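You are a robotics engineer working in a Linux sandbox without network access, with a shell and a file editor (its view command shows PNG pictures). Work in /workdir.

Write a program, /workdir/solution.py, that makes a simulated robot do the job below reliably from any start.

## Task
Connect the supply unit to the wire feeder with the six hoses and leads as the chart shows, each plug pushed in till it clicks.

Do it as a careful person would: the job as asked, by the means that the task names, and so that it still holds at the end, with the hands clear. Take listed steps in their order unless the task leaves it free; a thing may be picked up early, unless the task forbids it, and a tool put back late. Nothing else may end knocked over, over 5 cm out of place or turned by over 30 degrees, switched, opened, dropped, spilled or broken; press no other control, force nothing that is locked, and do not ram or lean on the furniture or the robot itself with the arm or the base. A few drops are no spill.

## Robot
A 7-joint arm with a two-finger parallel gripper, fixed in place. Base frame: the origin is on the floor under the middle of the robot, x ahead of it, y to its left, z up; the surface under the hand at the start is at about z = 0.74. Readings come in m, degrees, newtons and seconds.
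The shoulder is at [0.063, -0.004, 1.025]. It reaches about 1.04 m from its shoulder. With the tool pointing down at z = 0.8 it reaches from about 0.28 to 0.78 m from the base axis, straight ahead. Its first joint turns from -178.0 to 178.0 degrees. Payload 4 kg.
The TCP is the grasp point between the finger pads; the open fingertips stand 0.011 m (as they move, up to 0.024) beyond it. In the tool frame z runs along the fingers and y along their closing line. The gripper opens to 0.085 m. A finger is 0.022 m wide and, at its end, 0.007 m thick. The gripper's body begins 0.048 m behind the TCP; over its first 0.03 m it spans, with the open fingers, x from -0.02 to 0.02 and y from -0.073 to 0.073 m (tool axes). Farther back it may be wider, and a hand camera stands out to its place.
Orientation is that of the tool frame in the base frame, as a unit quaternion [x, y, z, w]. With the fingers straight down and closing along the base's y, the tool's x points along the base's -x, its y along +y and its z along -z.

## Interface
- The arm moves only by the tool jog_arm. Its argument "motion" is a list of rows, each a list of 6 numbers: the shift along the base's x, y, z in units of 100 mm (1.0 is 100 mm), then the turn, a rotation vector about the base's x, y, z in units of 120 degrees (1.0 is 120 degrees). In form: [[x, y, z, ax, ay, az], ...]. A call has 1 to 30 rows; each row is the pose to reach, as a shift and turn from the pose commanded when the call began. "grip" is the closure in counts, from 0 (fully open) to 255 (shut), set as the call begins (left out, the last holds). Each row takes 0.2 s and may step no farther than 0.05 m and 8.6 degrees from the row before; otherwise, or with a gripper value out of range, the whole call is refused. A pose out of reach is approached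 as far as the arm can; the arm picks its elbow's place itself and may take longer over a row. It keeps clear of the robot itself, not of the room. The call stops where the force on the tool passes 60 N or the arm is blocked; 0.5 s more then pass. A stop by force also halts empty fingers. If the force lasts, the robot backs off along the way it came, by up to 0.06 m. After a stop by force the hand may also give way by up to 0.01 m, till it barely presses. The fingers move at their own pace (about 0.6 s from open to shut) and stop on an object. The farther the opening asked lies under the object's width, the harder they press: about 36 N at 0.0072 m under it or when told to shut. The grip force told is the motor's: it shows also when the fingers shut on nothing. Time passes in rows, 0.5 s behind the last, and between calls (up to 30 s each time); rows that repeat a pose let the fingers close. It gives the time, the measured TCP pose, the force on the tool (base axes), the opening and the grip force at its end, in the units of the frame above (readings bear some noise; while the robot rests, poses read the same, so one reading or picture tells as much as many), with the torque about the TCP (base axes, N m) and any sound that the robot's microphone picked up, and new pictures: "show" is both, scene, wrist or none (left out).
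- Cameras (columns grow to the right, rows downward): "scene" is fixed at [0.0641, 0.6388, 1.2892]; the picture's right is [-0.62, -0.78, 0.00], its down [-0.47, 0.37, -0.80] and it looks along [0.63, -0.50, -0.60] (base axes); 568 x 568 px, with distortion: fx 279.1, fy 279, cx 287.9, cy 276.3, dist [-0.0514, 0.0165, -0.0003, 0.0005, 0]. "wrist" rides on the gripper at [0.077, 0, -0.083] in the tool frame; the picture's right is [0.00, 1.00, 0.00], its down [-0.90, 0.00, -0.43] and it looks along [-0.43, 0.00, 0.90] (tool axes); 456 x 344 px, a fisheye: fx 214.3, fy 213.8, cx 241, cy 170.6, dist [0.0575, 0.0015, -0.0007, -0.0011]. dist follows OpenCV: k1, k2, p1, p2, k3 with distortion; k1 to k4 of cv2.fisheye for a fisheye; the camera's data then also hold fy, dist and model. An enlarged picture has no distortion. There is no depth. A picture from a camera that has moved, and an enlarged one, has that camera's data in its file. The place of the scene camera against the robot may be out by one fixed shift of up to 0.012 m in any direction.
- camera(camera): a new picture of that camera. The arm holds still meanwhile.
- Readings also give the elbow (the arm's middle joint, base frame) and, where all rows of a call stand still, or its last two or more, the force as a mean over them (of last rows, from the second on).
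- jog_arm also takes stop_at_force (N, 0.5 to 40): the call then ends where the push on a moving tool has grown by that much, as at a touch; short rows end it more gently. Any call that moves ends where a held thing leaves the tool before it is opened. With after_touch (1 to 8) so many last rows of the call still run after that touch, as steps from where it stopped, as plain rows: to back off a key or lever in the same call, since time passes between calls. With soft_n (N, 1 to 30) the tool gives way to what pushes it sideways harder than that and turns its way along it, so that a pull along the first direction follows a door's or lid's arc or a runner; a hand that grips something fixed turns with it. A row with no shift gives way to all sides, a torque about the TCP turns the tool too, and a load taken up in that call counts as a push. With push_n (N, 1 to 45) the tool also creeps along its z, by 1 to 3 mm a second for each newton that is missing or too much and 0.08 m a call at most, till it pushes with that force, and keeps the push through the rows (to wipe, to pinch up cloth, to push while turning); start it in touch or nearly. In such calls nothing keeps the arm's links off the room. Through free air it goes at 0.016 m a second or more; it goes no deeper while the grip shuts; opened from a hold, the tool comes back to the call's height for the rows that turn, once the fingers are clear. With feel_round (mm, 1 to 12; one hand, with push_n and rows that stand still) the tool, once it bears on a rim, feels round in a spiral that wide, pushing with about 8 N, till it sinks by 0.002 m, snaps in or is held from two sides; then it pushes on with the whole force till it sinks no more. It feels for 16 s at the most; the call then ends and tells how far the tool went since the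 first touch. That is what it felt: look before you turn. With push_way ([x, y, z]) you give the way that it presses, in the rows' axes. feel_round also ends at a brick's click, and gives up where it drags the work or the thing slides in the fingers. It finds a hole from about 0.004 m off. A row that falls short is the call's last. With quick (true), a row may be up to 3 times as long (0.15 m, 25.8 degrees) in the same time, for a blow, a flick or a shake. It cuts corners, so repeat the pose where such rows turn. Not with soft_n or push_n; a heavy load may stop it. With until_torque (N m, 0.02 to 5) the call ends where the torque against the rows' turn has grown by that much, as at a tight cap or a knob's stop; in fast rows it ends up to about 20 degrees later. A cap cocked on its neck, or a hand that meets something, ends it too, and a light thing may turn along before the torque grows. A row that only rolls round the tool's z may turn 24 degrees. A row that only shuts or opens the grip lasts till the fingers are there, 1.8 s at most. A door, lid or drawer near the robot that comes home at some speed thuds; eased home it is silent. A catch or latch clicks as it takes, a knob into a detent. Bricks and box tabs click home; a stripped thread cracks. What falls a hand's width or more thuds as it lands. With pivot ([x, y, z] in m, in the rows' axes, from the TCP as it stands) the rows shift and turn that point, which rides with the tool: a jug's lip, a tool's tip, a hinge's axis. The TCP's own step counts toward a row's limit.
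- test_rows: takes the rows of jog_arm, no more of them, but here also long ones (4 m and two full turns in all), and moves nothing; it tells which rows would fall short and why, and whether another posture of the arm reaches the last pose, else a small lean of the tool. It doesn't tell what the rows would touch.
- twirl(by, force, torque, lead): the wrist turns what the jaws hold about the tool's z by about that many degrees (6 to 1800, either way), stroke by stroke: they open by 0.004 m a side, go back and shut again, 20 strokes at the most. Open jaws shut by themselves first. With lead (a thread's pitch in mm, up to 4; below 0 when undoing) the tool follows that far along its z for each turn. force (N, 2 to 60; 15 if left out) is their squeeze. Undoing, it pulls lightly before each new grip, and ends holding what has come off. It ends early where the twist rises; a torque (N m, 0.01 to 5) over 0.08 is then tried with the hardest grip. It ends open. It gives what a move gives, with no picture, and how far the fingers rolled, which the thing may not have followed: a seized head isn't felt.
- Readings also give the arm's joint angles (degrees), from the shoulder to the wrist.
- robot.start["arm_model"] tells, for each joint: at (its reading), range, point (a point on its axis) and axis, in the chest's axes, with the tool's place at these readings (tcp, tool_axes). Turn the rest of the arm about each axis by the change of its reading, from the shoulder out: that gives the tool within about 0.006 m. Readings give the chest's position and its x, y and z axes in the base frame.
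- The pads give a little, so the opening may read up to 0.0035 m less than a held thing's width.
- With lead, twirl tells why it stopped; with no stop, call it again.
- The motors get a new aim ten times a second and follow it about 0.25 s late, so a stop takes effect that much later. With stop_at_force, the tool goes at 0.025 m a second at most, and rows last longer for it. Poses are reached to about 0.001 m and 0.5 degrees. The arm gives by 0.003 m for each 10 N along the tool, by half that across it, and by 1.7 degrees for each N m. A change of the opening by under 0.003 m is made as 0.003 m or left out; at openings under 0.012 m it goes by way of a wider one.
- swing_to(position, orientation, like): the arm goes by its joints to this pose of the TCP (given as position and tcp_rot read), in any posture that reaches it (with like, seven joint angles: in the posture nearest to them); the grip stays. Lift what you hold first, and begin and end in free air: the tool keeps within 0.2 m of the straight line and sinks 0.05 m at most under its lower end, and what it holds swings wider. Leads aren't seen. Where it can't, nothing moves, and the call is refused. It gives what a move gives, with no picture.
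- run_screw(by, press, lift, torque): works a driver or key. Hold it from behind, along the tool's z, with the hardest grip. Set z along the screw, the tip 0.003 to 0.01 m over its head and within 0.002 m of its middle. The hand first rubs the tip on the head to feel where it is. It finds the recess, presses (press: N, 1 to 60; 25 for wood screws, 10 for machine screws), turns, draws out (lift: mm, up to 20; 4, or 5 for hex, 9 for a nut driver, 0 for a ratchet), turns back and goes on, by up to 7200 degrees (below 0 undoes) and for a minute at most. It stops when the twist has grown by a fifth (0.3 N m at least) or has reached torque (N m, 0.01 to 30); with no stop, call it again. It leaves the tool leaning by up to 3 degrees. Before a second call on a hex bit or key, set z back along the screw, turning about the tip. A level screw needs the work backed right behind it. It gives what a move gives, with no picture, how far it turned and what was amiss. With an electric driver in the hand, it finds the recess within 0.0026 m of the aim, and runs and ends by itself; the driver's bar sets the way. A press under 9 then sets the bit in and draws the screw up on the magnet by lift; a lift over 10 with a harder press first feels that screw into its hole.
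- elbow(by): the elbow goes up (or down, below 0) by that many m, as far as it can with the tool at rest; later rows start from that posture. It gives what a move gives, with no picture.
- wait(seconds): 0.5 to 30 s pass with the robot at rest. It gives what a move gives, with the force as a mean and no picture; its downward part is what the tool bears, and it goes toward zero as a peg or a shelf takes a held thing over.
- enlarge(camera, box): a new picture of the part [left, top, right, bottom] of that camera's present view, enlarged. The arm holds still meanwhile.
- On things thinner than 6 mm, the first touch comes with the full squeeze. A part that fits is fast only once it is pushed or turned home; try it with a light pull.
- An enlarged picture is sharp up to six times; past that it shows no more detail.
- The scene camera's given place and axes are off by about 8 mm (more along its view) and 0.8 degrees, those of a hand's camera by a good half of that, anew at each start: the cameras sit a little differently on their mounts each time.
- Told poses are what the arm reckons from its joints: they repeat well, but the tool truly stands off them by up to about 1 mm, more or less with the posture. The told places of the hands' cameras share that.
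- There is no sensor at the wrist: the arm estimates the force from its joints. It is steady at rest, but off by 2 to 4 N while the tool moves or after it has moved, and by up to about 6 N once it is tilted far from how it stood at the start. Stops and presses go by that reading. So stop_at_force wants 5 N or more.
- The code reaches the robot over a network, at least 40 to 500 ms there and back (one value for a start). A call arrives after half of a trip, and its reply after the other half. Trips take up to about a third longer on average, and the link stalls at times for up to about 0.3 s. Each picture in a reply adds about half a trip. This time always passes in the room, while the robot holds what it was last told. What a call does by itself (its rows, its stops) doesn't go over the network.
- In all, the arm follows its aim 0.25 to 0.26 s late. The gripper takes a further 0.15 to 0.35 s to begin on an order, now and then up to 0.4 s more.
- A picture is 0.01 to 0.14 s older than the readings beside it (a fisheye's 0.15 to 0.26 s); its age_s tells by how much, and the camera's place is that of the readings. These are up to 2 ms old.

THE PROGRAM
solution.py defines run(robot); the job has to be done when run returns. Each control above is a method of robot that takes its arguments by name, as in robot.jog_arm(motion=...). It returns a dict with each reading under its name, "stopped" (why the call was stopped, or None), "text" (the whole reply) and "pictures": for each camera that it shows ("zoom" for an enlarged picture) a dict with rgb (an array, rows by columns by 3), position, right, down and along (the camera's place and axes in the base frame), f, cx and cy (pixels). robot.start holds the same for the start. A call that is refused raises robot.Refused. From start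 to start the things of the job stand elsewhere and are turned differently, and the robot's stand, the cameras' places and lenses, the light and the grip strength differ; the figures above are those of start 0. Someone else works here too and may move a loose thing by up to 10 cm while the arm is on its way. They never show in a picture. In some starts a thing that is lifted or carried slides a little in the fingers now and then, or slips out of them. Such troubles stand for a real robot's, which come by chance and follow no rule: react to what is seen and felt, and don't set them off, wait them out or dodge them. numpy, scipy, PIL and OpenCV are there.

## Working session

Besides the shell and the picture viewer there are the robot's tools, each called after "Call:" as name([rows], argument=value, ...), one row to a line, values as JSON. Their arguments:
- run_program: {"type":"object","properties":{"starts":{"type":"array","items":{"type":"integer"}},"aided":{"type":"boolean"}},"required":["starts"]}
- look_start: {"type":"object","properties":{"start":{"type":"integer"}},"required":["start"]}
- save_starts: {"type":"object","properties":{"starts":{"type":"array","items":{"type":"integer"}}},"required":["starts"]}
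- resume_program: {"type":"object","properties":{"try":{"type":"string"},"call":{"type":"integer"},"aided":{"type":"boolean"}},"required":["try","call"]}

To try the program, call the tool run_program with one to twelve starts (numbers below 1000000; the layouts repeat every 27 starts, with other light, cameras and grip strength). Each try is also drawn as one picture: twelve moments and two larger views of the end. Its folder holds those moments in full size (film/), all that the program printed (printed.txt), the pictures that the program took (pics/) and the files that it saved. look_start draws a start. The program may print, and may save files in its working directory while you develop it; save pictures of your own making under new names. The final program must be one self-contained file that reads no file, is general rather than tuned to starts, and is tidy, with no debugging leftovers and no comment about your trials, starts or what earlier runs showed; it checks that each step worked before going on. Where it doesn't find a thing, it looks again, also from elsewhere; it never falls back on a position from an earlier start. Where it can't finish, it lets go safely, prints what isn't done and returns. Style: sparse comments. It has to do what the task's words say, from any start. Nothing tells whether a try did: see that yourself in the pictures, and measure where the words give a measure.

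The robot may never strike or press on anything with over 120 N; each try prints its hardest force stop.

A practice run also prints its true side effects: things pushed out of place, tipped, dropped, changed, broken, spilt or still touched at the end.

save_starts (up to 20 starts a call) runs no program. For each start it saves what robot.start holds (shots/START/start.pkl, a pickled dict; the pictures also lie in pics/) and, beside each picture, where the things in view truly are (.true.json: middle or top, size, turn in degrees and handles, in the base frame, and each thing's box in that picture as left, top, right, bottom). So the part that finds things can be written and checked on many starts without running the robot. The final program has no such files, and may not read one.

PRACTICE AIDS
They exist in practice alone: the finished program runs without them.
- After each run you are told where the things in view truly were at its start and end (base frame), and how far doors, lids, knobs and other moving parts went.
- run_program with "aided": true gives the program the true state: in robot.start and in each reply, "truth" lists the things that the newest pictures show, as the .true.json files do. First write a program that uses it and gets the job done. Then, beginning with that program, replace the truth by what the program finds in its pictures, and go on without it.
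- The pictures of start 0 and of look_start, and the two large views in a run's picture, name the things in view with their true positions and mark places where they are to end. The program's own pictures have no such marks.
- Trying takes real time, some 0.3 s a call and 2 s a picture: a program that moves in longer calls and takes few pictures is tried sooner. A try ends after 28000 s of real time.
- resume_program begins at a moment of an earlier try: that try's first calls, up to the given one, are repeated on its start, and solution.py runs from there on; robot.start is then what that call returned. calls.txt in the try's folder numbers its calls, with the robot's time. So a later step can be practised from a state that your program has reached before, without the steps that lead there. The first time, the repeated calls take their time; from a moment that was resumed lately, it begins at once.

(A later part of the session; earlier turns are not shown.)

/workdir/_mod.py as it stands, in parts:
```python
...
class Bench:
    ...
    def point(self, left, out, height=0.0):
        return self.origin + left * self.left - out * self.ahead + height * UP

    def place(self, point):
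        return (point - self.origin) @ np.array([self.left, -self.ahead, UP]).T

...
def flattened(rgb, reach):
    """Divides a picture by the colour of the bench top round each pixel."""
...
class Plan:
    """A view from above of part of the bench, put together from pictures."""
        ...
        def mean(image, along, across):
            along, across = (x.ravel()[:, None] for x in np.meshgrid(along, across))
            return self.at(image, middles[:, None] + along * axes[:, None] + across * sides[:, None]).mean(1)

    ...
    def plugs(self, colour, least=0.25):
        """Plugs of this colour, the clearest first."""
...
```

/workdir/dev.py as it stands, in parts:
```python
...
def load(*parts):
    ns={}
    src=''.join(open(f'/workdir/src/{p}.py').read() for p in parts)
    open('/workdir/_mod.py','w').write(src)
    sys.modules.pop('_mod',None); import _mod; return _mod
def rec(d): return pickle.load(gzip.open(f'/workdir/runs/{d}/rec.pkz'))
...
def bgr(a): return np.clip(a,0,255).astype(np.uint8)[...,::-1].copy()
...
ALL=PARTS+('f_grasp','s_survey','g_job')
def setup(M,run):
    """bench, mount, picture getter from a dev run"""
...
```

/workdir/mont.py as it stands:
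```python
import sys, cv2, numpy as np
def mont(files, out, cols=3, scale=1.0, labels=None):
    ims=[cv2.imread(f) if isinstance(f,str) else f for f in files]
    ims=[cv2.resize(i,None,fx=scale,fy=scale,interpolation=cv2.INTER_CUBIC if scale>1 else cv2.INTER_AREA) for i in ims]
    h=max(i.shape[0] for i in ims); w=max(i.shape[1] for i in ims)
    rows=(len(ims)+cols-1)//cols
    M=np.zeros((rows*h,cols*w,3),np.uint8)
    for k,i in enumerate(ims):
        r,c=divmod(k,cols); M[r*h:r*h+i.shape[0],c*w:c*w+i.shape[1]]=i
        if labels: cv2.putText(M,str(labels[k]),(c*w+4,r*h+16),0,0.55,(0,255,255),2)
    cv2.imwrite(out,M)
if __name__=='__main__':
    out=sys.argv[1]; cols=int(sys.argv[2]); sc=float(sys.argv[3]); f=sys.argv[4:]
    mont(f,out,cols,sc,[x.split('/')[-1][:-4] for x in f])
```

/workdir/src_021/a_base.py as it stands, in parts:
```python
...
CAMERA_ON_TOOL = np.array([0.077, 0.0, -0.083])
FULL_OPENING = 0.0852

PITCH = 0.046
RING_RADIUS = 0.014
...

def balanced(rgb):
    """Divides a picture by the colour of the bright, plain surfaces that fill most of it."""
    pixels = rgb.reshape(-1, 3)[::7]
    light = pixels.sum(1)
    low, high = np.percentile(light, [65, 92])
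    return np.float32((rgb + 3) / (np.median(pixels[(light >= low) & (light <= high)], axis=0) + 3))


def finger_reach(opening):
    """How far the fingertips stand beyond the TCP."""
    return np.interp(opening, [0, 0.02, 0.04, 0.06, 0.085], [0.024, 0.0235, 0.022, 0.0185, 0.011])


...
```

```bash
cd /workdir && cat src/e_fit.py src/s_survey.py src/dev_rec.py
```

```text
# ---------------------------------------------------------------- measuring a plug

def frame_of(axis):
    side = unit(np.cross(UP, axis))
    return np.array([axis, side, np.cross(axis, side)])


def shape_of(plug):
    """The pin, the body and the boot, each as its material and its radii along the axis."""
    radius, pin, length = plug.size
    half = BODY_LENGTH / 2
    return [("brass", [(half, pin), (half + length - 0.001, pin), (half + length, pin - 0.001)]),
            (plug.colour, [(-half, radius - 0.002), (0.002 - half, radius), (half - 0.001, radius),
                           (half, radius - 0.001)]),
            ("black", [(-half - BOOT_LENGTH, 0.004), (-half, 0.006)])]


def outline(plug, picture, seated=False):
    """Points of the plug's visible outline in its own frame, their outward normals in the picture, and their part."""
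    frame = frame_of(plug.axis)
    turn = np.arange(48) * np.pi / 24
    parts = []
    for _, radii in shape_of(plug):
        points = np.concatenate([np.c_[np.full(48, s), r * np.cos(turn), r * np.sin(turn)] for s, r in radii])
        pixels = np.float32(picture.project(plug.middle + points @ frame))
        order = cv2.convexHull(pixels, returnPoints=False)[:, 0]
        parts.append((points[order], pixels[order], abs((picture.position - plug.middle) @ plug.axis
                                                        - points[:, 0].mean())))
    found = []
    for number, (points, pixels, distance) in enumerate(parts):
        points, pixels = np.r_[points, points[:1]], np.r_[pixels, pixels[:1]]
        run = np.r_[0, np.cumsum(np.linalg.norm(np.diff(points, axis=0), axis=1))]
        for at in np.arange(0.0004, run[-1], 0.0008 if number == 0 else 0.0013):
            k = np.searchsorted(run, at) - 1
            share = (at - run[k]) / (run[k + 1] - run[k])
            point, pixel = (x[k] + share * (x[k + 1] - x[k]) for x in (points, pixels))
            step = unit(pixels[k + 1] - pixels[k] + 1e-9)
            covered = any(other < distance and cv2.pointPolygonTest(hull, pixel.tolist(), True) > -1
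                          for _, hull, other in parts)
            joint = abs(abs(point[0]) - BODY_LENGTH / 2) < 1e-5 and number != 1
            if not covered and not joint and point[0] > 1e-5 - BODY_LENGTH / 2 - BOOT_LENGTH:
                found.append(np.r_[point, step[1], -step[0], number])
    found = np.array(found).reshape(-1, 6)
    found = found[picture.sees(plug.middle + found[:, :3] @ frame, margin=0.0005)]
    found = found[found[:, 0] < BODY_LENGTH / 2 - 0.003] if seated else found
    return found[:, :3], found[:, 3:5], found[:, 5].astype(int)


def measure(plug, pictures, doubt, frame=None, seated=False):
    """Moves a plug till its outline lies on edges in the pictures; doubt is how far it may be off along, across
    and up (m) and in yaw and pitch (rad)."""
    frame = frame_of(plug.axis) if frame is None else frame
    doubt = np.array(doubt)
    random = np.random.default_rng(0)

    def poses(x):
        return plug.middle + x[..., :3] @ frame, unit(frame[0] + np.tan(x[..., 3:]) @ frame[1:])

    def agreement(x, picture, layers, edge, gap):
        points, normals, parts = edge
        middles, axes = poses(x)
        sides = unit(np.cross(UP, axes))
        pixels = picture.project(middles[:, None] + points @ np.stack([axes, sides, np.cross(axes, sides)], 1))
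        step = [lookup(layer, pixels - gap * normals) - lookup(layer, pixels + gap * normals) for layer in layers]
        contrast = np.linalg.norm(step[0], axis=-1)
        kind = np.take_along_axis(step[1], np.broadcast_to(parts[:, None], pixels.shape[:2] + (1,)), 2)[..., 0]
        return (contrast / (contrast + 0.4) + 0.6 * np.clip(kind, -0.3, 1)).sum(1)

    mean, spread = np.zeros(5), np.diag(doubt ** 2)
    for width, rounds, count in ((0.0016, 3, 1200), (0.0008, 4, 400), (0.0004, 5, 300)):
        now = Plug(plug.colour, *poses(mean))
        views = []
        for picture in pictures:
            gap = max(width * picture.focal[0] / np.linalg.norm(now.middle - picture.position), 1.0)
            tones = cv2.GaussianBlur(picture.tones, (0, 0), 1.0)
            maps = materials(tones)
            layers = [cv2.GaussianBlur(layer, (0, 0), 0.6 * gap) for layer in
                      (np.log(tones + 0.05), np.dstack([maps[name] for name, _ in shape_of(plug)]))]
            edge = outline(now, picture, seated)
            if len(edge[0]) > 10:
                views.append((picture, layers, edge, gap))
        if not views:
            return Plug(plug.colour, plug.middle, plug.axis, 0.0)
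        total = sum(len(view[2][0]) for view in views)
        spread = spread + np.diag(np.minimum([width / 2] * 3 + [width * 25] * 2, doubt) ** 2)
        for _ in range(rounds):
            x = np.r_[[mean], random.multivariate_normal(mean, spread, count)]
            scores = sum(agreement(x, *view) for view in views) / total
            best = x[np.argsort(0.006 * ((x / doubt) ** 2).sum(1) - scores)[:25]]
            mean, spread = best.mean(0), 1.5 * np.cov(best.T) + 0.1 * spread
    return Plug(plug.colour, *poses(mean), float(scores.max()))


# ---------------------------------------------------------------- the survey

def guess_bench(arm):
    found = painted_boxes(Picture(arm.robot.start["pictures"]["scene"]))
    for heading in (-60, 0, 60, 30, -30, -100, 100):
        if found:
            break
        azimuth = heading_of(arm.position - SHOULDER)
        arm.travel([(SHOULDER + 0.36 * level(a) + 0.13 * UP, attitude(0))
                    for a in np.linspace(azimuth, heading, 4)[1:]])
        found = painted_boxes(arm.picture("scene")) or painted_boxes(arm.picture())
    if not found:
        raise Trouble("the supply unit and the wire feeder were not found")
    heading = heading_of(found[0] - found[1]) - 90
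    return Bench([Unit(np.r_[(middle - 0.06 * level(heading))[:2], TABLE_ABOUT + SOCKET_HEIGHT], heading)
                  for middle in found])


def survey(arm):
    """Finds the sockets and calibrates the wrist camera on them."""
    bench = guess_bench(arm)
    arm.forward = bench.heading
    arm.turn_wrist_over()
    units, pictures = [], []
    for guess in bench.units:
        for aside, out, height in ((0, 0.25, 0.23), (0, 0.32, 0.24), (0.08, 0.28, 0.27), (-0.08, 0.28, 0.27)):
            place = guess.middle + aside * guess.left - out * guess.ahead + (height - SOCKET_HEIGHT) * UP
            arm.visit(camera_at(place, attitude(guess.heading, 33)))
            picture = arm.picture()
            row = find_socket_row(picture, guess)
            if row:
                units.append(row)
                pictures.append(picture)
                break
        else:
            raise Trouble("a row of sockets was not found")
    units, arm.mount, error, count = calibrate(pictures, units, arm.mount)
    views = [(-0.26, 0.17, 0.21, 35, 12), (-0.17, 0.13, 0.21, 0, -6), (-0.02, 0.16, 0.22, -45, 8),
             (0.02, 0.16, 0.22, 45, 8), (0.17, 0.13, 0.21, 0, -6), (0.27, 0.17, 0.21, -35, 14),
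             (0.1, 0.22, 0.17, 0, 25), (-0.1, 0.22, 0.17, 0, 25), (0.0, 0.2, 0.24, 0, 10)]
    for number, view in enumerate(views):
        arm.visit(Bench(units).view(*view), settle=2)
        pictures.append(arm.picture())
        units, arm.mount, error, count = calibrate(pictures, units, arm.mount)
        if number >= 5 and error < 0.4 and count >= 15:
            break
    if error > 0.7 or count < 10:
        raise Trouble("the wrist camera could not be calibrated on the sockets")
    bench = Bench(units)
    arm.forward = bench.heading
    DEV.say("calibrated", arm.mount, error, count, units)  #dev
    return bench, read_wiring(arm, bench)


def read_wiring(arm, bench):
    readings = []
    for aside, out, height, tilt in ((0, 0.13, 0.45, 42), (0.03, 0.16, 0.42, 46), (-0.03, 0.1, 0.47, 38)):
        labels = []
        for panel in bench.units:
            arm.visit(viewpoint(panel.middle + aside * panel.left, 0.3 + aside, panel.heading, 36, 14))
            labels.append(socket_labels(arm.close_up([panel.socket(0) + 0.03 * panel.left,
                                                      panel.socket(5) - 0.03 * panel.left]), panel))
        arm.visit(bench.view(aside, out, height, 0, tilt))
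        chart = arm.close_up([bench.point(a, -0.24, b) for a in (-0.21, 0.21) for b in (0.13, 0.33)])
        wiring, sure = read_chart(chart, labels)
        DEV.say("chart", wiring, sure)  #dev
        if wiring and (sure > 0.15 or wiring in readings):
            return wiring
        readings.append(wiring)
    raise Trouble("the chart could not be read")


class _Rec:
    def __init__(self, robot):
        self._r = robot; self.start = robot.start; self.Refused = robot.Refused; self.log = []
    def __getattr__(self, name):
        f = getattr(self._r, name)
        def g(**kw):
            if len(self.log) > 1100: raise RuntimeError("dev call cap")
            out = f(**kw)
            self.log.append((name, kw, out))
            if out.get("stopped") or "out of reach" in out.get("text", "") or "heard" in out.get("text", ""):
                DEV.say("  !", name, out.get("stopped"), [l for l in out["text"].splitlines() if l.startswith(("heard", "out of"))])
            return out
        return g


class DEV:
    rec = None
    out = None
    n = 0
    @staticmethod
    def say(*a):
        def f(x):
            if isinstance(x, (float, np.floating)): return "%.4g" % x
            if isinstance(x, np.ndarray): return "[" + " ".join("%.4g" % (round(v, 4) if abs(v) < 0.1 else round(v, 3) if abs(v) < 1 else round(v, 1)) for v in x.ravel()) + "]"
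            return str(x)
        if DEV.out: print("%d" % len(DEV.rec.log), *[f(x) for x in a], file=DEV.out, flush=True)
    @staticmethod
    def save(name, im):
        if DEV.out: cv2.imwrite("d%03d_%s.jpg" % (len(DEV.rec.log), name), im)
    @staticmethod
    def plan(job):
        pl = job.plan; im = cv2.resize(np.clip(pl.rgb * 210, 0, 255).astype(np.uint8)[..., ::-1], None, fx=1.5, fy=1.5)
        px = lambda q: (int((q - pl.points[0, 0]) @ pl.right / pl.cell * 1.5), int((q - pl.points[0, 0]) @ pl.down / pl.cell * 1.5))
        for p in job.plugs.values():
            cv2.circle(im, px(p.middle), 22, (255, 0, 255), 1); cv2.line(im, px(p.along(0.03)), px(p.along(0.045)), (255, 0, 255), 1)
        DEV.save("plan", im)
    @staticmethod
    def cable(pl, stretches, grasp):
        im = cv2.resize(np.clip(pl.rgb * 210, 0, 255).astype(np.uint8)[..., ::-1], None, fx=3, fy=3)
        px = lambda q: (int((q - pl.points[0, 0]) @ pl.right / pl.cell * 3), int((q - pl.points[0, 0]) @ pl.down / pl.cell * 3))
        for q, a in stretches: cv2.circle(im, px(q), 2, (255, 0, 255), -1)
        if grasp:
            for sgn in (-1, 1):
                cv2.polylines(im, [np.array([px(grasp.point + grasp.rot.apply([x, sgn * (grasp.opening / 2 + y), 0])) for x, y in ((-.011, 0), (.011, 0), (.011, .007), (-.011, .007))])], True, (255, 255, 0), 1)
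        DEV.save("cable", im)
    @staticmethod
    def fit(name, plug, p, job, seated=False):
        im = np.clip(p.tones * 200, 0, 255).astype(np.uint8)[..., ::-1].copy()
        pts, n, parts = outline(plug, p, seated)
        for q, k in zip(p.project(plug.middle + pts @ frame_of(plug.axis)), parts):
            cv2.circle(im, (int(round(q[0])), int(round(q[1]))), 1, [(255, 255, 0), (255, 0, 255), (0, 255, 0)][k], -1)
        DEV.save(name + (plug.colour if seated else ''), im)
        DEV.say(name, plug.colour, plug.score, job.bench.place(plug.middle), wrap(plug.heading - job.bench.heading), np.degrees(plug.axis[2]))


_run = run
def run(robot):
    import pickle, gzip
    DEV.rec = _Rec(robot); DEV.out = open("log.txt", "w")
    try:
        _run(DEV.rec)
    finally:
        pickle.dump((robot.start, DEV.rec.log), gzip.open("rec.pkz", "wb", 1))
```

```bash
cd /workdir && cat > /tmp/g33.py <<'E'
from dev import *
M=load(*ALL)
b,pic,log=setup(M,'022_start33')
p=pic(417)
pt=b.point(-0.39,0.154,0.009)
pl=M.Plan(b,[p],(-0.46,-0.32),(0.084,0.224),0.001)
fl=M.flattened(pl.rgb,0.04/pl.cell)
ims=[cv2.resize(bgr(p.rgb),(420,420)),cv2.resize(bgr(fl*200),(420,420),interpolation=0)]
for k in ('grey','greyish','table','brass','black'):
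    ims.append(cv2.resize(bgr(np.dstack([pl.maps[k]]*3)*255),(420,420),interpolation=0))
ims.append(cv2.resize(bgr(np.dstack([(fl[...,2]-fl[...,0])*1500+128]*3)),(420,420),interpolation=0))
mont(ims,'v/a.png',4,0.7,['raw','flat','grey','greyish','table','brass','black','b-r'])
print([(round(x.score,2),b.place(x.middle)) for x in pl.plugs('grey',0.0)])
r,g,bl=np.log(fl+0.03).transpose(2,0,1)
print(fl[62:78:2,70]); print((bl-r)[62:78:2,70])
E
python3 /tmp/g33.py 2>&1 || (cp /tmp/g33.py ./_t.py && python3 _t.py)
```

```text
[]
[[0.5696 0.5551 0.5707]
 [0.6227 0.6086 0.625 ]
 [0.6922 0.6775 0.697 ]
 [0.7743 0.7587 0.7755]
 [0.7751 0.7626 0.7761]
 [0.7149 0.7061 0.7221]
 [0.6604 0.6516 0.6624]
 [0.7901 0.7491 0.733 ]]
[ 0.0017  0.0035  0.0067  0.0015  0.0012  0.0096  0.0028 -0.0722]
```

View /workdir/v/a.png

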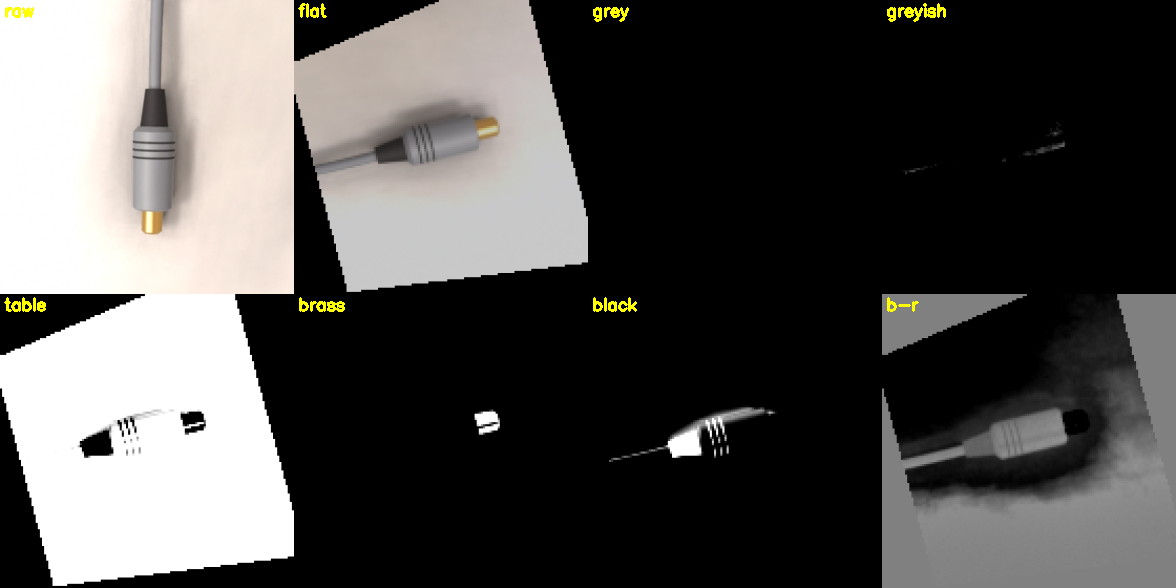

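```bash
cd /workdir && cat > expo.py <<'E'
from dev import *
from multiprocessing import Pool
def f(d):
    try: st,log=rec(d)
    except Exception as e: return d,None
    fr=[];med=[];cast=[]
    for n,k,o in log:
        if n=='enlarge':
            a=np.asarray(o['pictures']['zoom']['rgb']); fr.append((a.max(2)>=253).mean()); 
            px=a.reshape(-1,3)[::7].astype(float); l=px.sum(1); lo,hi=np.percentile(l,[65,92]); m=np.median(px[(l>=lo)&(l<=hi)],0); med.append(m)
    txt=open(f'runs/{d}/log.txt').read().splitlines()
    sc={k:[float(l.split()[3]) for l in txt if l.split()[1:3]==[k,'grey']] for k in ('top','near','hand','seat')}
    return d,(np.percentile(fr,[50,90,100]),np.median(med,0),{k:round(min(v),2) if v else None for k,v in sc.items()})
if __name__=='__main__':
    ds=[x.split('/')[1] for x in sorted(glob.glob('runs/0[12]*/rec.pkz')) if int(x.split('/')[1][:3])>=13]
    with Pool(6) as p:
        for d,r in p.imap(f,ds):
            if r: print(d,np.round(r[0],2),np.round(r[1]),r[2])
E
nproc; time python3 expo.py; cat evalplan.py
```

```text
2
013_start0 [0. 0. 0.] [182. 180. 179.] {'top': 0.73, 'near': 0.74, 'hand': 0.89, 'seat': None}
013_start1 [0. 0. 0.] [166. 157. 143.] {'top': 0.75, 'near': 0.75, 'hand': 0.93, 'seat': None}
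013_start21 [0. 0. 0.] [164. 166. 168.] {'top': 0.74, 'near': 0.65, 'hand': 0.94, 'seat': None}
013_start23 [0. 0. 0.] [184. 163. 152.] {'top': 0.71, 'near': 0.73, 'hand': 0.95, 'seat': None}
013_start3 [0. 0. 0.] [174. 168. 157.] {'top': 0.8, 'near': 0.79, 'hand': 0.9, 'seat': None}
013_start4 [0.   0.   0.01] [198. 188. 174.] {'top': 0.76, 'near': 0.76, 'hand': 0.88, 'seat': None}
014_start13 [0.   0.   0.01] [199. 191. 186.] {'top': 0.74, 'near': 0.75, 'hand': 0.92, 'seat': 0.78}
014_start15 [0. 0. 0.] [189. 184. 182.] {'top': 0.82, 'near': 0.8, 'hand': 0.92, 'seat': 0.84}
014_start16 [0. 0. 0.] [174. 164. 164.] {'top': 0.79, 'near': 0.62, 'hand': 0.93, 'seat': 0.81}
014_start19 [0.   0.   0.06] [182. 186. 191.] {'top': 0.78, 'near': 0.8, 'hand': 0.97, 'seat': 0.85}
014_start2 [0.   0.   0.31] [202. 190. 182.] {'top': 0.81, 'near': 0.76, 'hand': 0.92, 'seat': 0.79}
014_start24 [0. 0. 0.] [176. 179. 182.] {'top': 0.82, 'near': 0.69, 'hand': 0.91, 'seat': 0.8}
014_start25 [0.   0.   0.17] [209. 200. 189.] {'top': 0.8, 'near': 0.79, 'hand': 0.87, 'seat': 0.79}
014_start26 [0. 0. 0.] [180. 177. 178.] {'top': 0.85, 'near': 0.77, 'hand': 0.94, 'seat': 0.81}
014_start5 [0.   0.   0.12] [181. 190. 196.] {'top': 0.84, 'near': 0.8, 'hand': 0.96, 'seat': 0.87}
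014_start7 [0.   0.03 0.28] [200. 188. 176.] {'top': 0.73, 'near': 0.75, 'hand': 0.85, 'seat': 0.75}
015_start7 [0. 0. 0.] [198. 186. 176.] {'top': None, 'near': None, 'hand': None, 'seat': 0.14}
016_start16 [0. 0. 0.] [174. 164. 164.] {'top': None, 'near': None, 'hand': None, 'seat': 0.15}
017_start16 [0. 0. 0.] [179. 169. 169.] {'top': None, 'near': None, 'hand': None, 'seat': None}
018_start16 [0. 0. 0.] [181. 170. 170.] {'top': None, 'near': None, 'hand': None, 'seat': None}
019_start10 [0.   0.   0.01] [182. 177. 164.] {'top': 0.79, 'near': 0.8, 'hand': 0.91, 'seat': 0.77}
019_start12 [0. 0. 0.] [176. 172. 160.] {'top': 0.84, 'near': 0.76, 'hand': 0.93, 'seat': 0.79}
019_start14 [0.   0.   0.15] [202. 184. 171.] {'top': 0.73, 'near': 0.77, 'hand': 0.93, 'seat': 0.74}
019_start17 [0.   0.   0.22] [198. 182. 168.] {'top': 0.79, 'near': 0.8, 'hand': 0.9, 'seat': 0.78}
019_start32 [0. 0. 0.] [195. 182. 174.] {'top': 0.78, 'near': 0.71, 'hand': 0.95, 'seat': 0.8}
019_start40 [0.   0.   0.02] [187. 178. 171.] {'top': 0.77, 'near': 0.8, 'hand': 0.91, 'seat': 0.79}
019_start43 [0.   0.   0.14] [212. 196. 190.] {'top': 0.75, 'near': 0.75, 'hand': 0.9, 'seat': 0.74}
019_start46 [0. 0. 0.] [166. 160. 152.] {'top': 0.8, 'near': 0.8, 'hand': 0.95, 'seat': 0.81}
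019_start52 [0.  0.  0.1] [200. 188. 174.] {'top': 0.79, 'near': 0.7, 'hand': 0.95, 'seat': 0.8}
019_start6 [0. 0. 0.] [166. 174. 179.] {'top': 0.78, 'near': 0.81, 'hand': 0.89, 'seat': 0.83}
019_start8 [0. 0. 0.] [170. 164. 167.] {'top': 0.86, 'near': 0.83, 'hand': 0.94, 'seat': 0.88}
019_start9 [0. 0. 0.] [169. 158. 146.] {'top': 0.82, 'near': 0.8, 'hand': 0.93, 'seat': 0.78}
020_start27 [0.   0.   0.01] [184. 178. 170.] {'top': 0.81, 'near': 0.8, 'hand': 0.97, 'seat': 0.81}
020_start28 [0. 0. 0.] [170. 171. 174.] {'top': 0.81, 'near': 0.82, 'hand': 0.93, 'seat': 0.81}
020_start30 [0.   0.1  0.29] [192. 203. 208.] {'top': 0.85, 'near': 0.86, 'hand': 0.94, 'seat': 0.86}
020_start31 [0. 0. 0.] [184. 173. 162.] {'top': 0.71, 'near': 0.7, 'hand': 0.78, 'seat': 0.77}
020_start38 [0. 0. 0.] [170. 167. 172.] {'top': 0.79, 'near': 0.82, 'hand': 0.92, 'seat': 0.85}
020_start45 [0. 0. 0.] [160. 158. 153.] {'top': 0.8, 'near': 0.78, 'hand': 0.9, 'seat': 0.84}
020_start47 [0. 0. 0.] [181. 176. 174.] {'top': 0.82, 'near': 0.84, 'hand': 0.88, 'seat': 0.81}
020_start48 [0. 0. 0.] [168. 156. 147.] {'top': 0.84, 'near': 0.61, 'hand': 0.87, 'seat': 0.79}
020_start49 [0.   0.   0.09] [204. 187. 176.] {'top': 0.75, 'near': 0.74, 'hand': 0.9, 'seat': 0.16}
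020_start50 [0.   0.   0.04] [187. 176. 164.] {'top': 0.79, 'near': 0.81, 'hand': 0.97, 'seat': 0.82}
020_start59 [0.   0.01 0.3 ] [204. 196. 190.] {'top': 0.8, 'near': 0.83, 'hand': 0.84, 'seat': 0.81}
020_start70 [0.   0.16 0.44] [215. 189. 166.] {'top': 0.71, 'near': 0.74, 'hand': 0.88, 'seat': 0.77}
021_start29 [0.   0.   0.15] [197. 185. 175.] {'top': 0.8, 'near': 0.67, 'hand': 0.9, 'seat': 0.14}
021_start34 [0.   0.   0.01] [183. 182. 176.] {'top': 0.8, 'near': 0.82, 'hand': 0.91, 'seat': 0.84}
021_start42 [0. 0. 0.] [169. 166. 165.] {'top': 0.77, 'near': 0.76, 'hand': 0.93, 'seat': 0.83}
021_start51 [0. 0. 0.] [168. 161. 152.] {'top': 0.83, 'near': 0.59, 'hand': 0.94, 'seat': 0.78}
021_start53 [0.   0.11 0.2 ] [209. 192. 174.] {'top': 0.82, 'near': 0.82, 'hand': 0.95, 'seat': 0.79}
021_start67 [0.   0.   0.22] [193. 187. 172.] {'top': 0.76, 'near': 0.74, 'hand': 0.9, 'seat': 0.77}
021_start73 [0.   0.   0.02] [197. 191. 182.] {'top': 0.82, 'near': 0.81, 'hand': 0.94, 'seat': 0.84}
021_start74 [0.   0.   0.24] [192. 192. 186.] {'top': 0.82, 'near': 0.83, 'hand': 0.93, 'seat': 0.85}
021_start76 [0. 0. 0.] [175. 168. 164.] {'top': 0.85, 'near': 0.84, 'hand': 0.88, 'seat': 0.81}
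021_start79 [0. 0. 0.] [176. 168. 162.] {'top': 0.79, 'near': 0.78, 'hand': 0.89, 'seat': 0.84}
021_start86 [0.   0.   0.03] [199. 198. 199.] {'top': 0.79, 'near': 0.69, 'hand': 0.94, 'seat': 0.82}
021_start97 [0.   0.   0.12] [184. 198. 200.] {'top': 0.81, 'near': 0.85, 'hand': 0.9, 'seat': 0.16}
022_start103 [0. 0. 0.] [184. 183. 184.] {'top': 0.89, 'near': 0.85, 'hand': 0.94, 'seat': 0.82}
022_start33 [0.37 0.67 0.86] [255. 253. 244.] {'top': 0.65, 'near': 0.74, 'hand': 0.93, 'seat': 0.12}
022_start35 [0. 0. 0.] [172. 164. 157.] {'top': 0.87, 'near': 0.84, 'hand': 1.0, 'seat': 0.86}
022_start36 [0. 0. 0.] [186. 178. 168.] {'top': 0.86, 'near': 0.73, 'hand': 0.96, 'seat': 0.81}
022_start37 [0. 0. 0.] [171. 168. 162.] {'top': 0.8, 'near': 0.53, 'hand': 0.92, 'seat': 0.79}
022_start39 [0.   0.02 0.11] [200. 202. 197.] {'top': 0.79, 'near': 0.69, 'hand': 0.9, 'seat': 0.79}
022_start41 [0.   0.   0.23] [198. 186. 175.] {'top': 0.81, 'near': 0.75, 'hand': 0.93, 'seat': 0.81}
022_start44 [0.   0.   0.12] [197. 195. 187.] {'top': 0.85, 'near': 0.86, 'hand': 0.97, 'seat': 0.85}
022_start54 [0.   0.   0.01] [182. 169. 168.] {'top': 0.79, 'near': 0.78, 'hand': 0.94, 'seat': 0.82}
022_start56 [0.   0.08 0.21] [209. 202. 196.] {'top': 0.77, 'near': 0.62, 'hand': 0.95, 'seat': 0.8}
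022_start58 [0. 0. 0.] [162. 144. 129.] {'top': 0.82, 'near': 0.74, 'hand': 0.95, 'seat': 0.79}
022_start69 [0. 0. 0.] [174. 168. 163.] {'top': 0.82, 'near': 0.81, 'hand': 0.87, 'seat': 0.77}
from dev import *
import os
from multiprocessing import Pool
class D:
    def __getattr__(s,n): return lambda *a,**k: None
M=load(*ALL); M.DEV=D()
def one(run):
    b,pic,log=setup(M,run); out=[]
    for f in sorted(glob.glob(f'runs/{run}/d*_plan.jpg'))[::2]:
        i=int(f.split('/d')[-1].split('_')[0])
        pl=M.Plan(b,[pic(i-2),pic(i)],(-0.6,0.6),(-0.06,0.48))
        for c in M.COLOURS:
            for p in pl.plugs(c,0.1): out.append((run,i,c,p.score,*b.place(p.middle)[:2],M.wrap(p.heading-b.heading)))
    return out
if __name__=='__main__':
    res=sum(Pool(2).map(one,sys.argv[1:]),[])
    for c in M.COLOURS:
        r=[x for x in res if x[2]==c and not (x[5]<0.03 and abs(x[6])<25)]
        print(c,np.histogram([x[3] for x in r],np.arange(0.1,1.01,0.1))[0])
        print('   ',[(x[0][-2:],x[1],round(x[3],2),round(x[4],2),round(x[5],2)) for x in r if 0.25<x[3]<0.55][:14])
real	0m37.678s
user	1m11.751s
sys	0m2.280s
```

Call:
save_starts(starts=[200,201,202,203,204,205,206,207,208,209,210,211,212,213,214,215,216,217,218,219])

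```text
shots/200: start.pkl, pics/000_scene.true.json, pics/000_wrist.true.json
shots/201: start.pkl, pics/000_scene.true.json, pics/000_wrist.true.json
shots/202: start.pkl, pics/000_scene.true.json, pics/000_wrist.true.json
shots/203: start.pkl, pics/000_scene.true.json, pics/000_wrist.true.json
shots/204: start.pkl, pics/000_scene.true.json, pics/000_wrist.true.json
shots/205: start.pkl, pics/000_scene.true.json, pics/000_wrist.true.json
shots/206: start.pkl, pics/000_scene.true.json, pics/000_wrist.true.json
shots/207: start.pkl, pics/000_scene.true.json, pics/000_wrist.true.json
shots/208: start.pkl, pics/000_scene.true.json, pics/000_wrist.true.json
shots/209: start.pkl, pics/000_scene.true.json, pics/000_wrist.true.json
shots/210: start.pkl, pics/000_scene.true.json, pics/000_wrist.true.json
shots/211: start.pkl, pics/000_scene.true.json, pics/000_wrist.true.json
shots/212: start.pkl, pics/000_scene.true.json, pics/000_wrist.true.json
shots/213: start.pkl, pics/000_scene.true.json, pics/000_wrist.true.json
shots/214: start.pkl, pics/000_scene.true.json, pics/000_wrist.true.json
shots/215: start.pkl, pics/000_scene.true.json, pics/000_wrist.true.json
shots/216: start.pkl, pics/000_scene.true.json, pics/000_wrist.true.json
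shots/217: start.pkl, pics/000_scene.true.json, pics/000_wrist.true.json
shots/218: start.pkl, pics/000_scene.true.json, pics/000_wrist.true.json
shots/219: start.pkl, pics/000_scene.true.json, pics/000_wrist.true.json
```

Call:
save_starts(starts=[220,221,222,223,224,225,226,227,228,229,230,231,232,233,234,235,236,237,238,239])

```text
shots/220: start.pkl, pics/000_scene.true.json, pics/000_wrist.true.json
shots/221: start.pkl, pics/000_scene.true.json, pics/000_wrist.true.json
shots/222: start.pkl, pics/000_scene.true.json, pics/000_wrist.true.json
shots/223: start.pkl, pics/000_scene.true.json, pics/000_wrist.true.json
shots/224: start.pkl, pics/000_scene.true.json, pics/000_wrist.true.json
shots/225: start.pkl, pics/000_scene.true.json, pics/000_wrist.true.json
shots/226: start.pkl, pics/000_scene.true.json, pics/000_wrist.true.json
shots/227: start.pkl, pics/000_scene.true.json, pics/000_wrist.true.json
shots/228: start.pkl, pics/000_scene.true.json, pics/000_wrist.true.json
shots/229: start.pkl, pics/000_scene.true.json, pics/000_wrist.true.json
shots/230: start.pkl, pics/000_scene.true.json, pics/000_wrist.true.json
shots/231: start.pkl, pics/000_scene.true.json, pics/000_wrist.true.json
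shots/232: start.pkl, pics/000_scene.true.json, pics/000_wrist.true.json
shots/233: start.pkl, pics/000_scene.true.json, pics/000_wrist.true.json
shots/234: start.pkl, pics/000_scene.true.json, pics/000_wrist.true.json
shots/235: start.pkl, pics/000_scene.true.json, pics/000_wrist.true.json
shots/236: start.pkl, pics/000_scene.true.json, pics/000_wrist.true.json
shots/237: start.pkl, pics/000_scene.true.json, pics/000_wrist.true.json
shots/238: start.pkl, pics/000_scene.true.json, pics/000_wrist.true.json
shots/239: start.pkl, pics/000_scene.true.json, pics/000_wrist.true.json
```

Call:
save_starts(starts=[240,241,242,243,244,245,246,247,248,249,250,251,252,253,254,255,256,257,258,259])

```text
shots/240: start.pkl, pics/000_scene.true.json, pics/000_wrist.true.json
shots/241: start.pkl, pics/000_scene.true.json, pics/000_wrist.true.json
shots/242: start.pkl, pics/000_scene.true.json, pics/000_wrist.true.json
shots/243: start.pkl, pics/000_scene.true.json, pics/000_wrist.true.json
shots/244: start.pkl, pics/000_scene.true.json, pics/000_wrist.true.json
shots/245: start.pkl, pics/000_scene.true.json, pics/000_wrist.true.json
shots/246: start.pkl, pics/000_scene.true.json, pics/000_wrist.true.json
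shots/247: start.pkl, pics/000_scene.true.json, pics/000_wrist.true.json
shots/248: start.pkl, pics/000_scene.true.json, pics/000_wrist.true.json
shots/249: start.pkl, pics/000_scene.true.json, pics/000_wrist.true.json
shots/250: start.pkl, pics/000_scene.true.json, pics/000_wrist.true.json
shots/251: start.pkl, pics/000_scene.true.json, pics/000_wrist.true.json
shots/252: start.pkl, pics/000_scene.true.json, pics/000_wrist.true.json
shots/253: start.pkl, pics/000_scene.true.json, pics/000_wrist.true.json
shots/254: start.pkl, pics/000_scene.true.json, pics/000_wrist.true.json
shots/255: start.pkl, pics/000_scene.true.json, pics/000_wrist.true.json
shots/256: start.pkl, pics/000_scene.true.json, pics/000_wrist.true.json
shots/257: start.pkl, pics/000_scene.true.json, pics/000_wrist.true.json
shots/258: start.pkl, pics/000_scene.true.json, pics/000_wrist.true.json
shots/259: start.pkl, pics/000_scene.true.json, pics/000_wrist.true.json
```

```bash
cd /workdir && cat > expo2.py <<'E'
from dev import *
import os
rows=[]
for d in sorted(glob.glob('shots/*'),key=lambda x:int(x.split('/')[1])):
    n=int(d.split('/')[1]); s=pickle.load(open(d+'/start.pkl','rb')); r=[n]
    for c in ('wrist','scene'):
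        a=np.asarray(s['pictures'][c]['rgb']); px=a.reshape(-1,3).astype(float); l=px.sum(1); lo,hi=np.percentile(l,[65,92]); m=np.median(px[(l>=lo)&(l<=hi)],0)
        g=a.astype(np.float32).mean(2); hp=g-cv2.medianBlur(g,3); noise=np.percentile(abs(hp),70)
        sharp=np.percentile(abs(cv2.Laplacian(g,cv2.CV_32F)),99.5)
        r+=[*m,(a.max(2)>=253).mean()*100,noise*10,sharp]
    rows.append(r)
rows=np.array(rows); np.set_printoptions(precision=0,suppress=True,linewidth=170,threshold=99999)
for name,col in (('wrist light',1),('wrist noise',5),('wrist sharp',6),('scene light',7)):
    o=rows[np.argsort(rows[:,col])]; print(name); print(o[:4]); print(o[-5:])
o=rows[np.argsort(rows[:,1]/rows[:,3])]; print('cast'); print(o[:3]); print(o[-3:])
st,_=rec('022_start33'); 
ims=[bgr(np.asarray(st['pictures']['wrist']['rgb'])),bgr(np.asarray(st['pictures']['scene']['rgb']))]
for n in (6,222,249): 
    s=pickle.load(open(f'shots/{n}/start.pkl','rb')); ims+=[bgr(np.asarray(s['pictures'][c]['rgb'])) for c in('wrist','scene')]
mont([cv2.resize(i,(400,340)) for i in ims],'v/a.png',4,0.7,['33','33','6','6','222','222','249','249'])
E
python3 expo2.py
```

```text
wrist light
[[239. 149. 141. 129.   0.   7.  94. 178. 163. 149.   0.   7. 117.]
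 [200. 150. 146. 140.   0.   7.  56. 178. 167. 163.   0.  17. 134.]
 [213. 155. 153. 153.   0.  13.  90. 170. 172. 175.   0.  13. 160.]
 [224. 159. 154. 150.   0.  10. 119. 171. 159. 152.   0.  13.  89.]]
[[242. 227. 219. 209.   4.   7. 102. 222. 211. 206.   2.  13.  72.]
 [225. 227. 210. 193.   0.  13.  56. 207. 182. 165.   0.   7. 122.]
 [ 15. 229. 224. 220.   2.  17.  95. 219. 203. 199.   0.   7.  82.]
 [235. 229. 213. 196.   6.   7. 101. 226. 216. 203.   1.   7. 142.]
 [ 17. 243. 223. 207.   7.  13.  82. 226. 207. 190.   1.   7.  89.]]
wrist noise
[[  2. 206. 191. 184.   4.   3.  94. 195. 180. 170.   0.   7.  93.]
 [ 25. 192. 184. 173.   0.   3.  71. 190. 184. 177.   0.  10. 130.]
 [ 24. 203. 204. 209.   0.   3.  40. 183. 176. 175.   0.   7. 125.]
 [ 18. 174. 176. 180.   0.   3.  38. 190. 182. 181.   0.  10. 111.]]
[[ 15. 229. 224. 220.   2.  17.  95. 219. 203. 199.   0.   7.  82.]
 [227. 161. 172. 177.   0.  17.  75. 203. 194. 184.   0.   7. 173.]
 [232. 199. 195. 193.   0.  17. 141. 177. 176. 177.   0.  10. 112.]
 [205. 187. 176. 169.   0.  17.  61. 203. 192. 186.   0.  10. 176.]
 [252. 176. 170. 168.   0.  20. 109. 194. 178. 172.   0.   7.  80.]]
wrist sharp
[[ 11. 172. 163. 158.   0.   7.  38. 166. 151. 142.   0.  10.  77.]
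 [ 18. 174. 176. 180.   0.   3.  38. 190. 182. 181.   0.  10. 111.]
 [228. 215. 209. 203.   0.   7.  40. 221. 207. 193.   9.  10.  91.]
 [ 24. 203. 204. 209.   0.   3.  40. 183. 176. 175.   0.   7. 125.]]
[[241. 202. 201. 200.   0.  10. 163. 178. 171. 166.   0.   7. 104.]
 [247. 209. 199. 187.   0.  13. 167. 177. 168. 167.   0.   3.  71.]
 [231. 204. 188. 180.   0.  10. 169. 179. 170. 167.   0.  10.  69.]
 [215. 221. 221. 218.   5.  17. 195. 202. 204. 205.   0.  13. 140.]
 [259. 216. 213. 208.   0.  13. 209. 182. 186. 188.   0.  13.  84.]]
scene light
[[237. 208. 193. 179.   0.  10.  47. 150. 142. 134.   0.  13.  96.]
 [ 21. 167. 169. 171.   0.   7.  49. 162. 161. 164.   0.   7. 107.]
 [207. 166. 162. 155.   0.  10.  56. 164. 156. 147.   0.  20. 106.]
 [ 11. 172. 163. 158.   0.   7.  38. 166. 151. 142.   0.  10.  77.]]
[[ 17. 243. 223. 207.   7.  13.  82. 226. 207. 190.   1.   7.  89.]
 [235. 229. 213. 196.   6.   7. 101. 226. 216. 203.   1.   7. 142.]
 [209. 222. 214. 202.   1.  13.  94. 227. 214. 201.   5.  10. 204.]
 [220. 212. 193. 179.   0.  13.  70. 235. 213. 198.   6.  10. 134.]
 [ 20. 210. 197. 186.   0.   7. 139. 254. 244. 227.  27.  10. 119.]]
cast
[[202. 168. 186. 188.   0.   7.  53. 206. 188. 172.   0.   7.  70.]
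 [227. 161. 172. 177.   0.  17.  75. 203. 194. 184.   0.   7. 173.]
 [249. 181. 189. 197.   0.  13.  59. 181. 173. 170.   0.   7. 100.]]
[[216. 183. 167. 151.   0.   7.  49. 214. 190. 170.   0.  17. 119.]
 [203. 206. 193. 169.   0.   7. 128. 187. 176. 164.   0.  13. 133.]
 [256. 198. 174. 156.   0.  13.  68. 178. 166. 158.   0.  13.  78.]]
```

View /workdir/v/a.png

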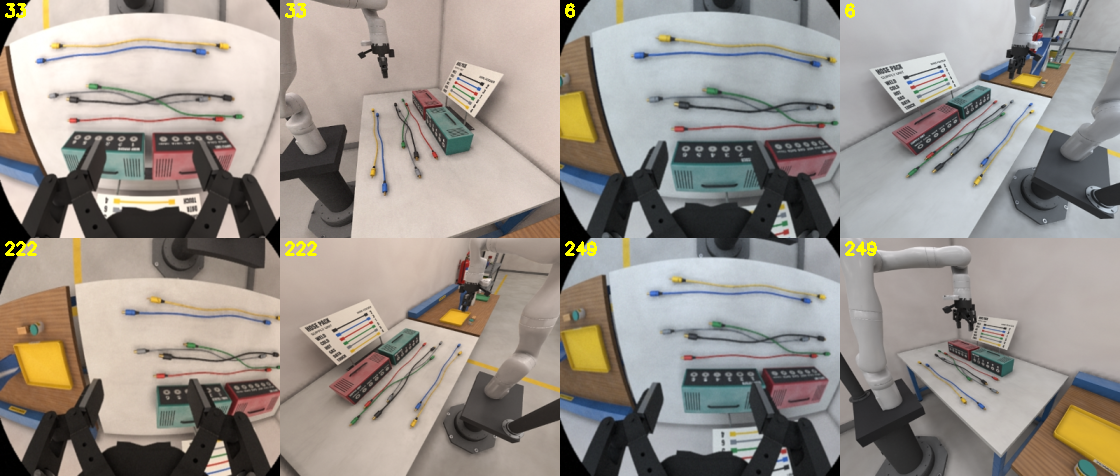

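```bash
cd /workdir && rm -rf src_022 && cp -r src src_022 && python3 - <<'E'
import re
p='src/a_base.py'; s=open(p).read()
old=s[s.index('def balanced(rgb):'):s.index('def finger_reach')]
new='''def balanced(rgb):
    """Divides a picture by the colour of the bright, plain surfaces that fill most of it, less what is burnt out."""
    pixels = rgb.reshape(-1, 3)[::7]
    low, high = np.percentile(pixels.sum(1), [65, 92])
    pixels = pixels[pixels.max(1) < max(BURNT_OUT, pixels.max(1).min() + 1)]
    light = pixels.sum(1)
    low = min(low, np.percentile(light, 90))
    tones = (rgb + 3) / (np.median(pixels[(light >= low) & (light <= high)], axis=0) + 3)
    return np.float32(np.where(rgb < BURNT_OUT, tones, tones.max(2, keepdims=True)))


'''
s=s.replace(old,new).replace("FULL_OPENING = 0.0852\n","FULL_OPENING = 0.0852\nBURNT_OUT = 253\n")
open(p,'w').write(s)
E
cat >> /tmp/g33.py <<'E'
print(p.rgb[-5:,5,:].tolist(), p.rgb.shape)
E
cp /tmp/g33.py _t.py; python3 _t.py
```

```text
[(0.97, array([-0.3901,  0.15  ,  0.009 ]))]
[[0.582  0.601  0.6352]
 [0.6336 0.6563 0.693 ]
 [0.7012 0.7274 0.7697]
 [0.7805 0.8106 0.8525]
 [0.7773 0.8106 0.8492]
 [0.7131 0.7466 0.7863]
 [0.6551 0.6853 0.7178]
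 [0.7796 0.7836 0.7906]]
[0.0833 0.0857 0.0896 0.0851 0.0854 0.094  0.0876 0.0135]
[[254.0, 254.0, 253.0], [255.0, 255.0, 255.0], [255.0, 255.0, 255.0], [255.0, 255.0, 255.0], [255.0, 255.0, 255.0]] (456, 456, 3)
```

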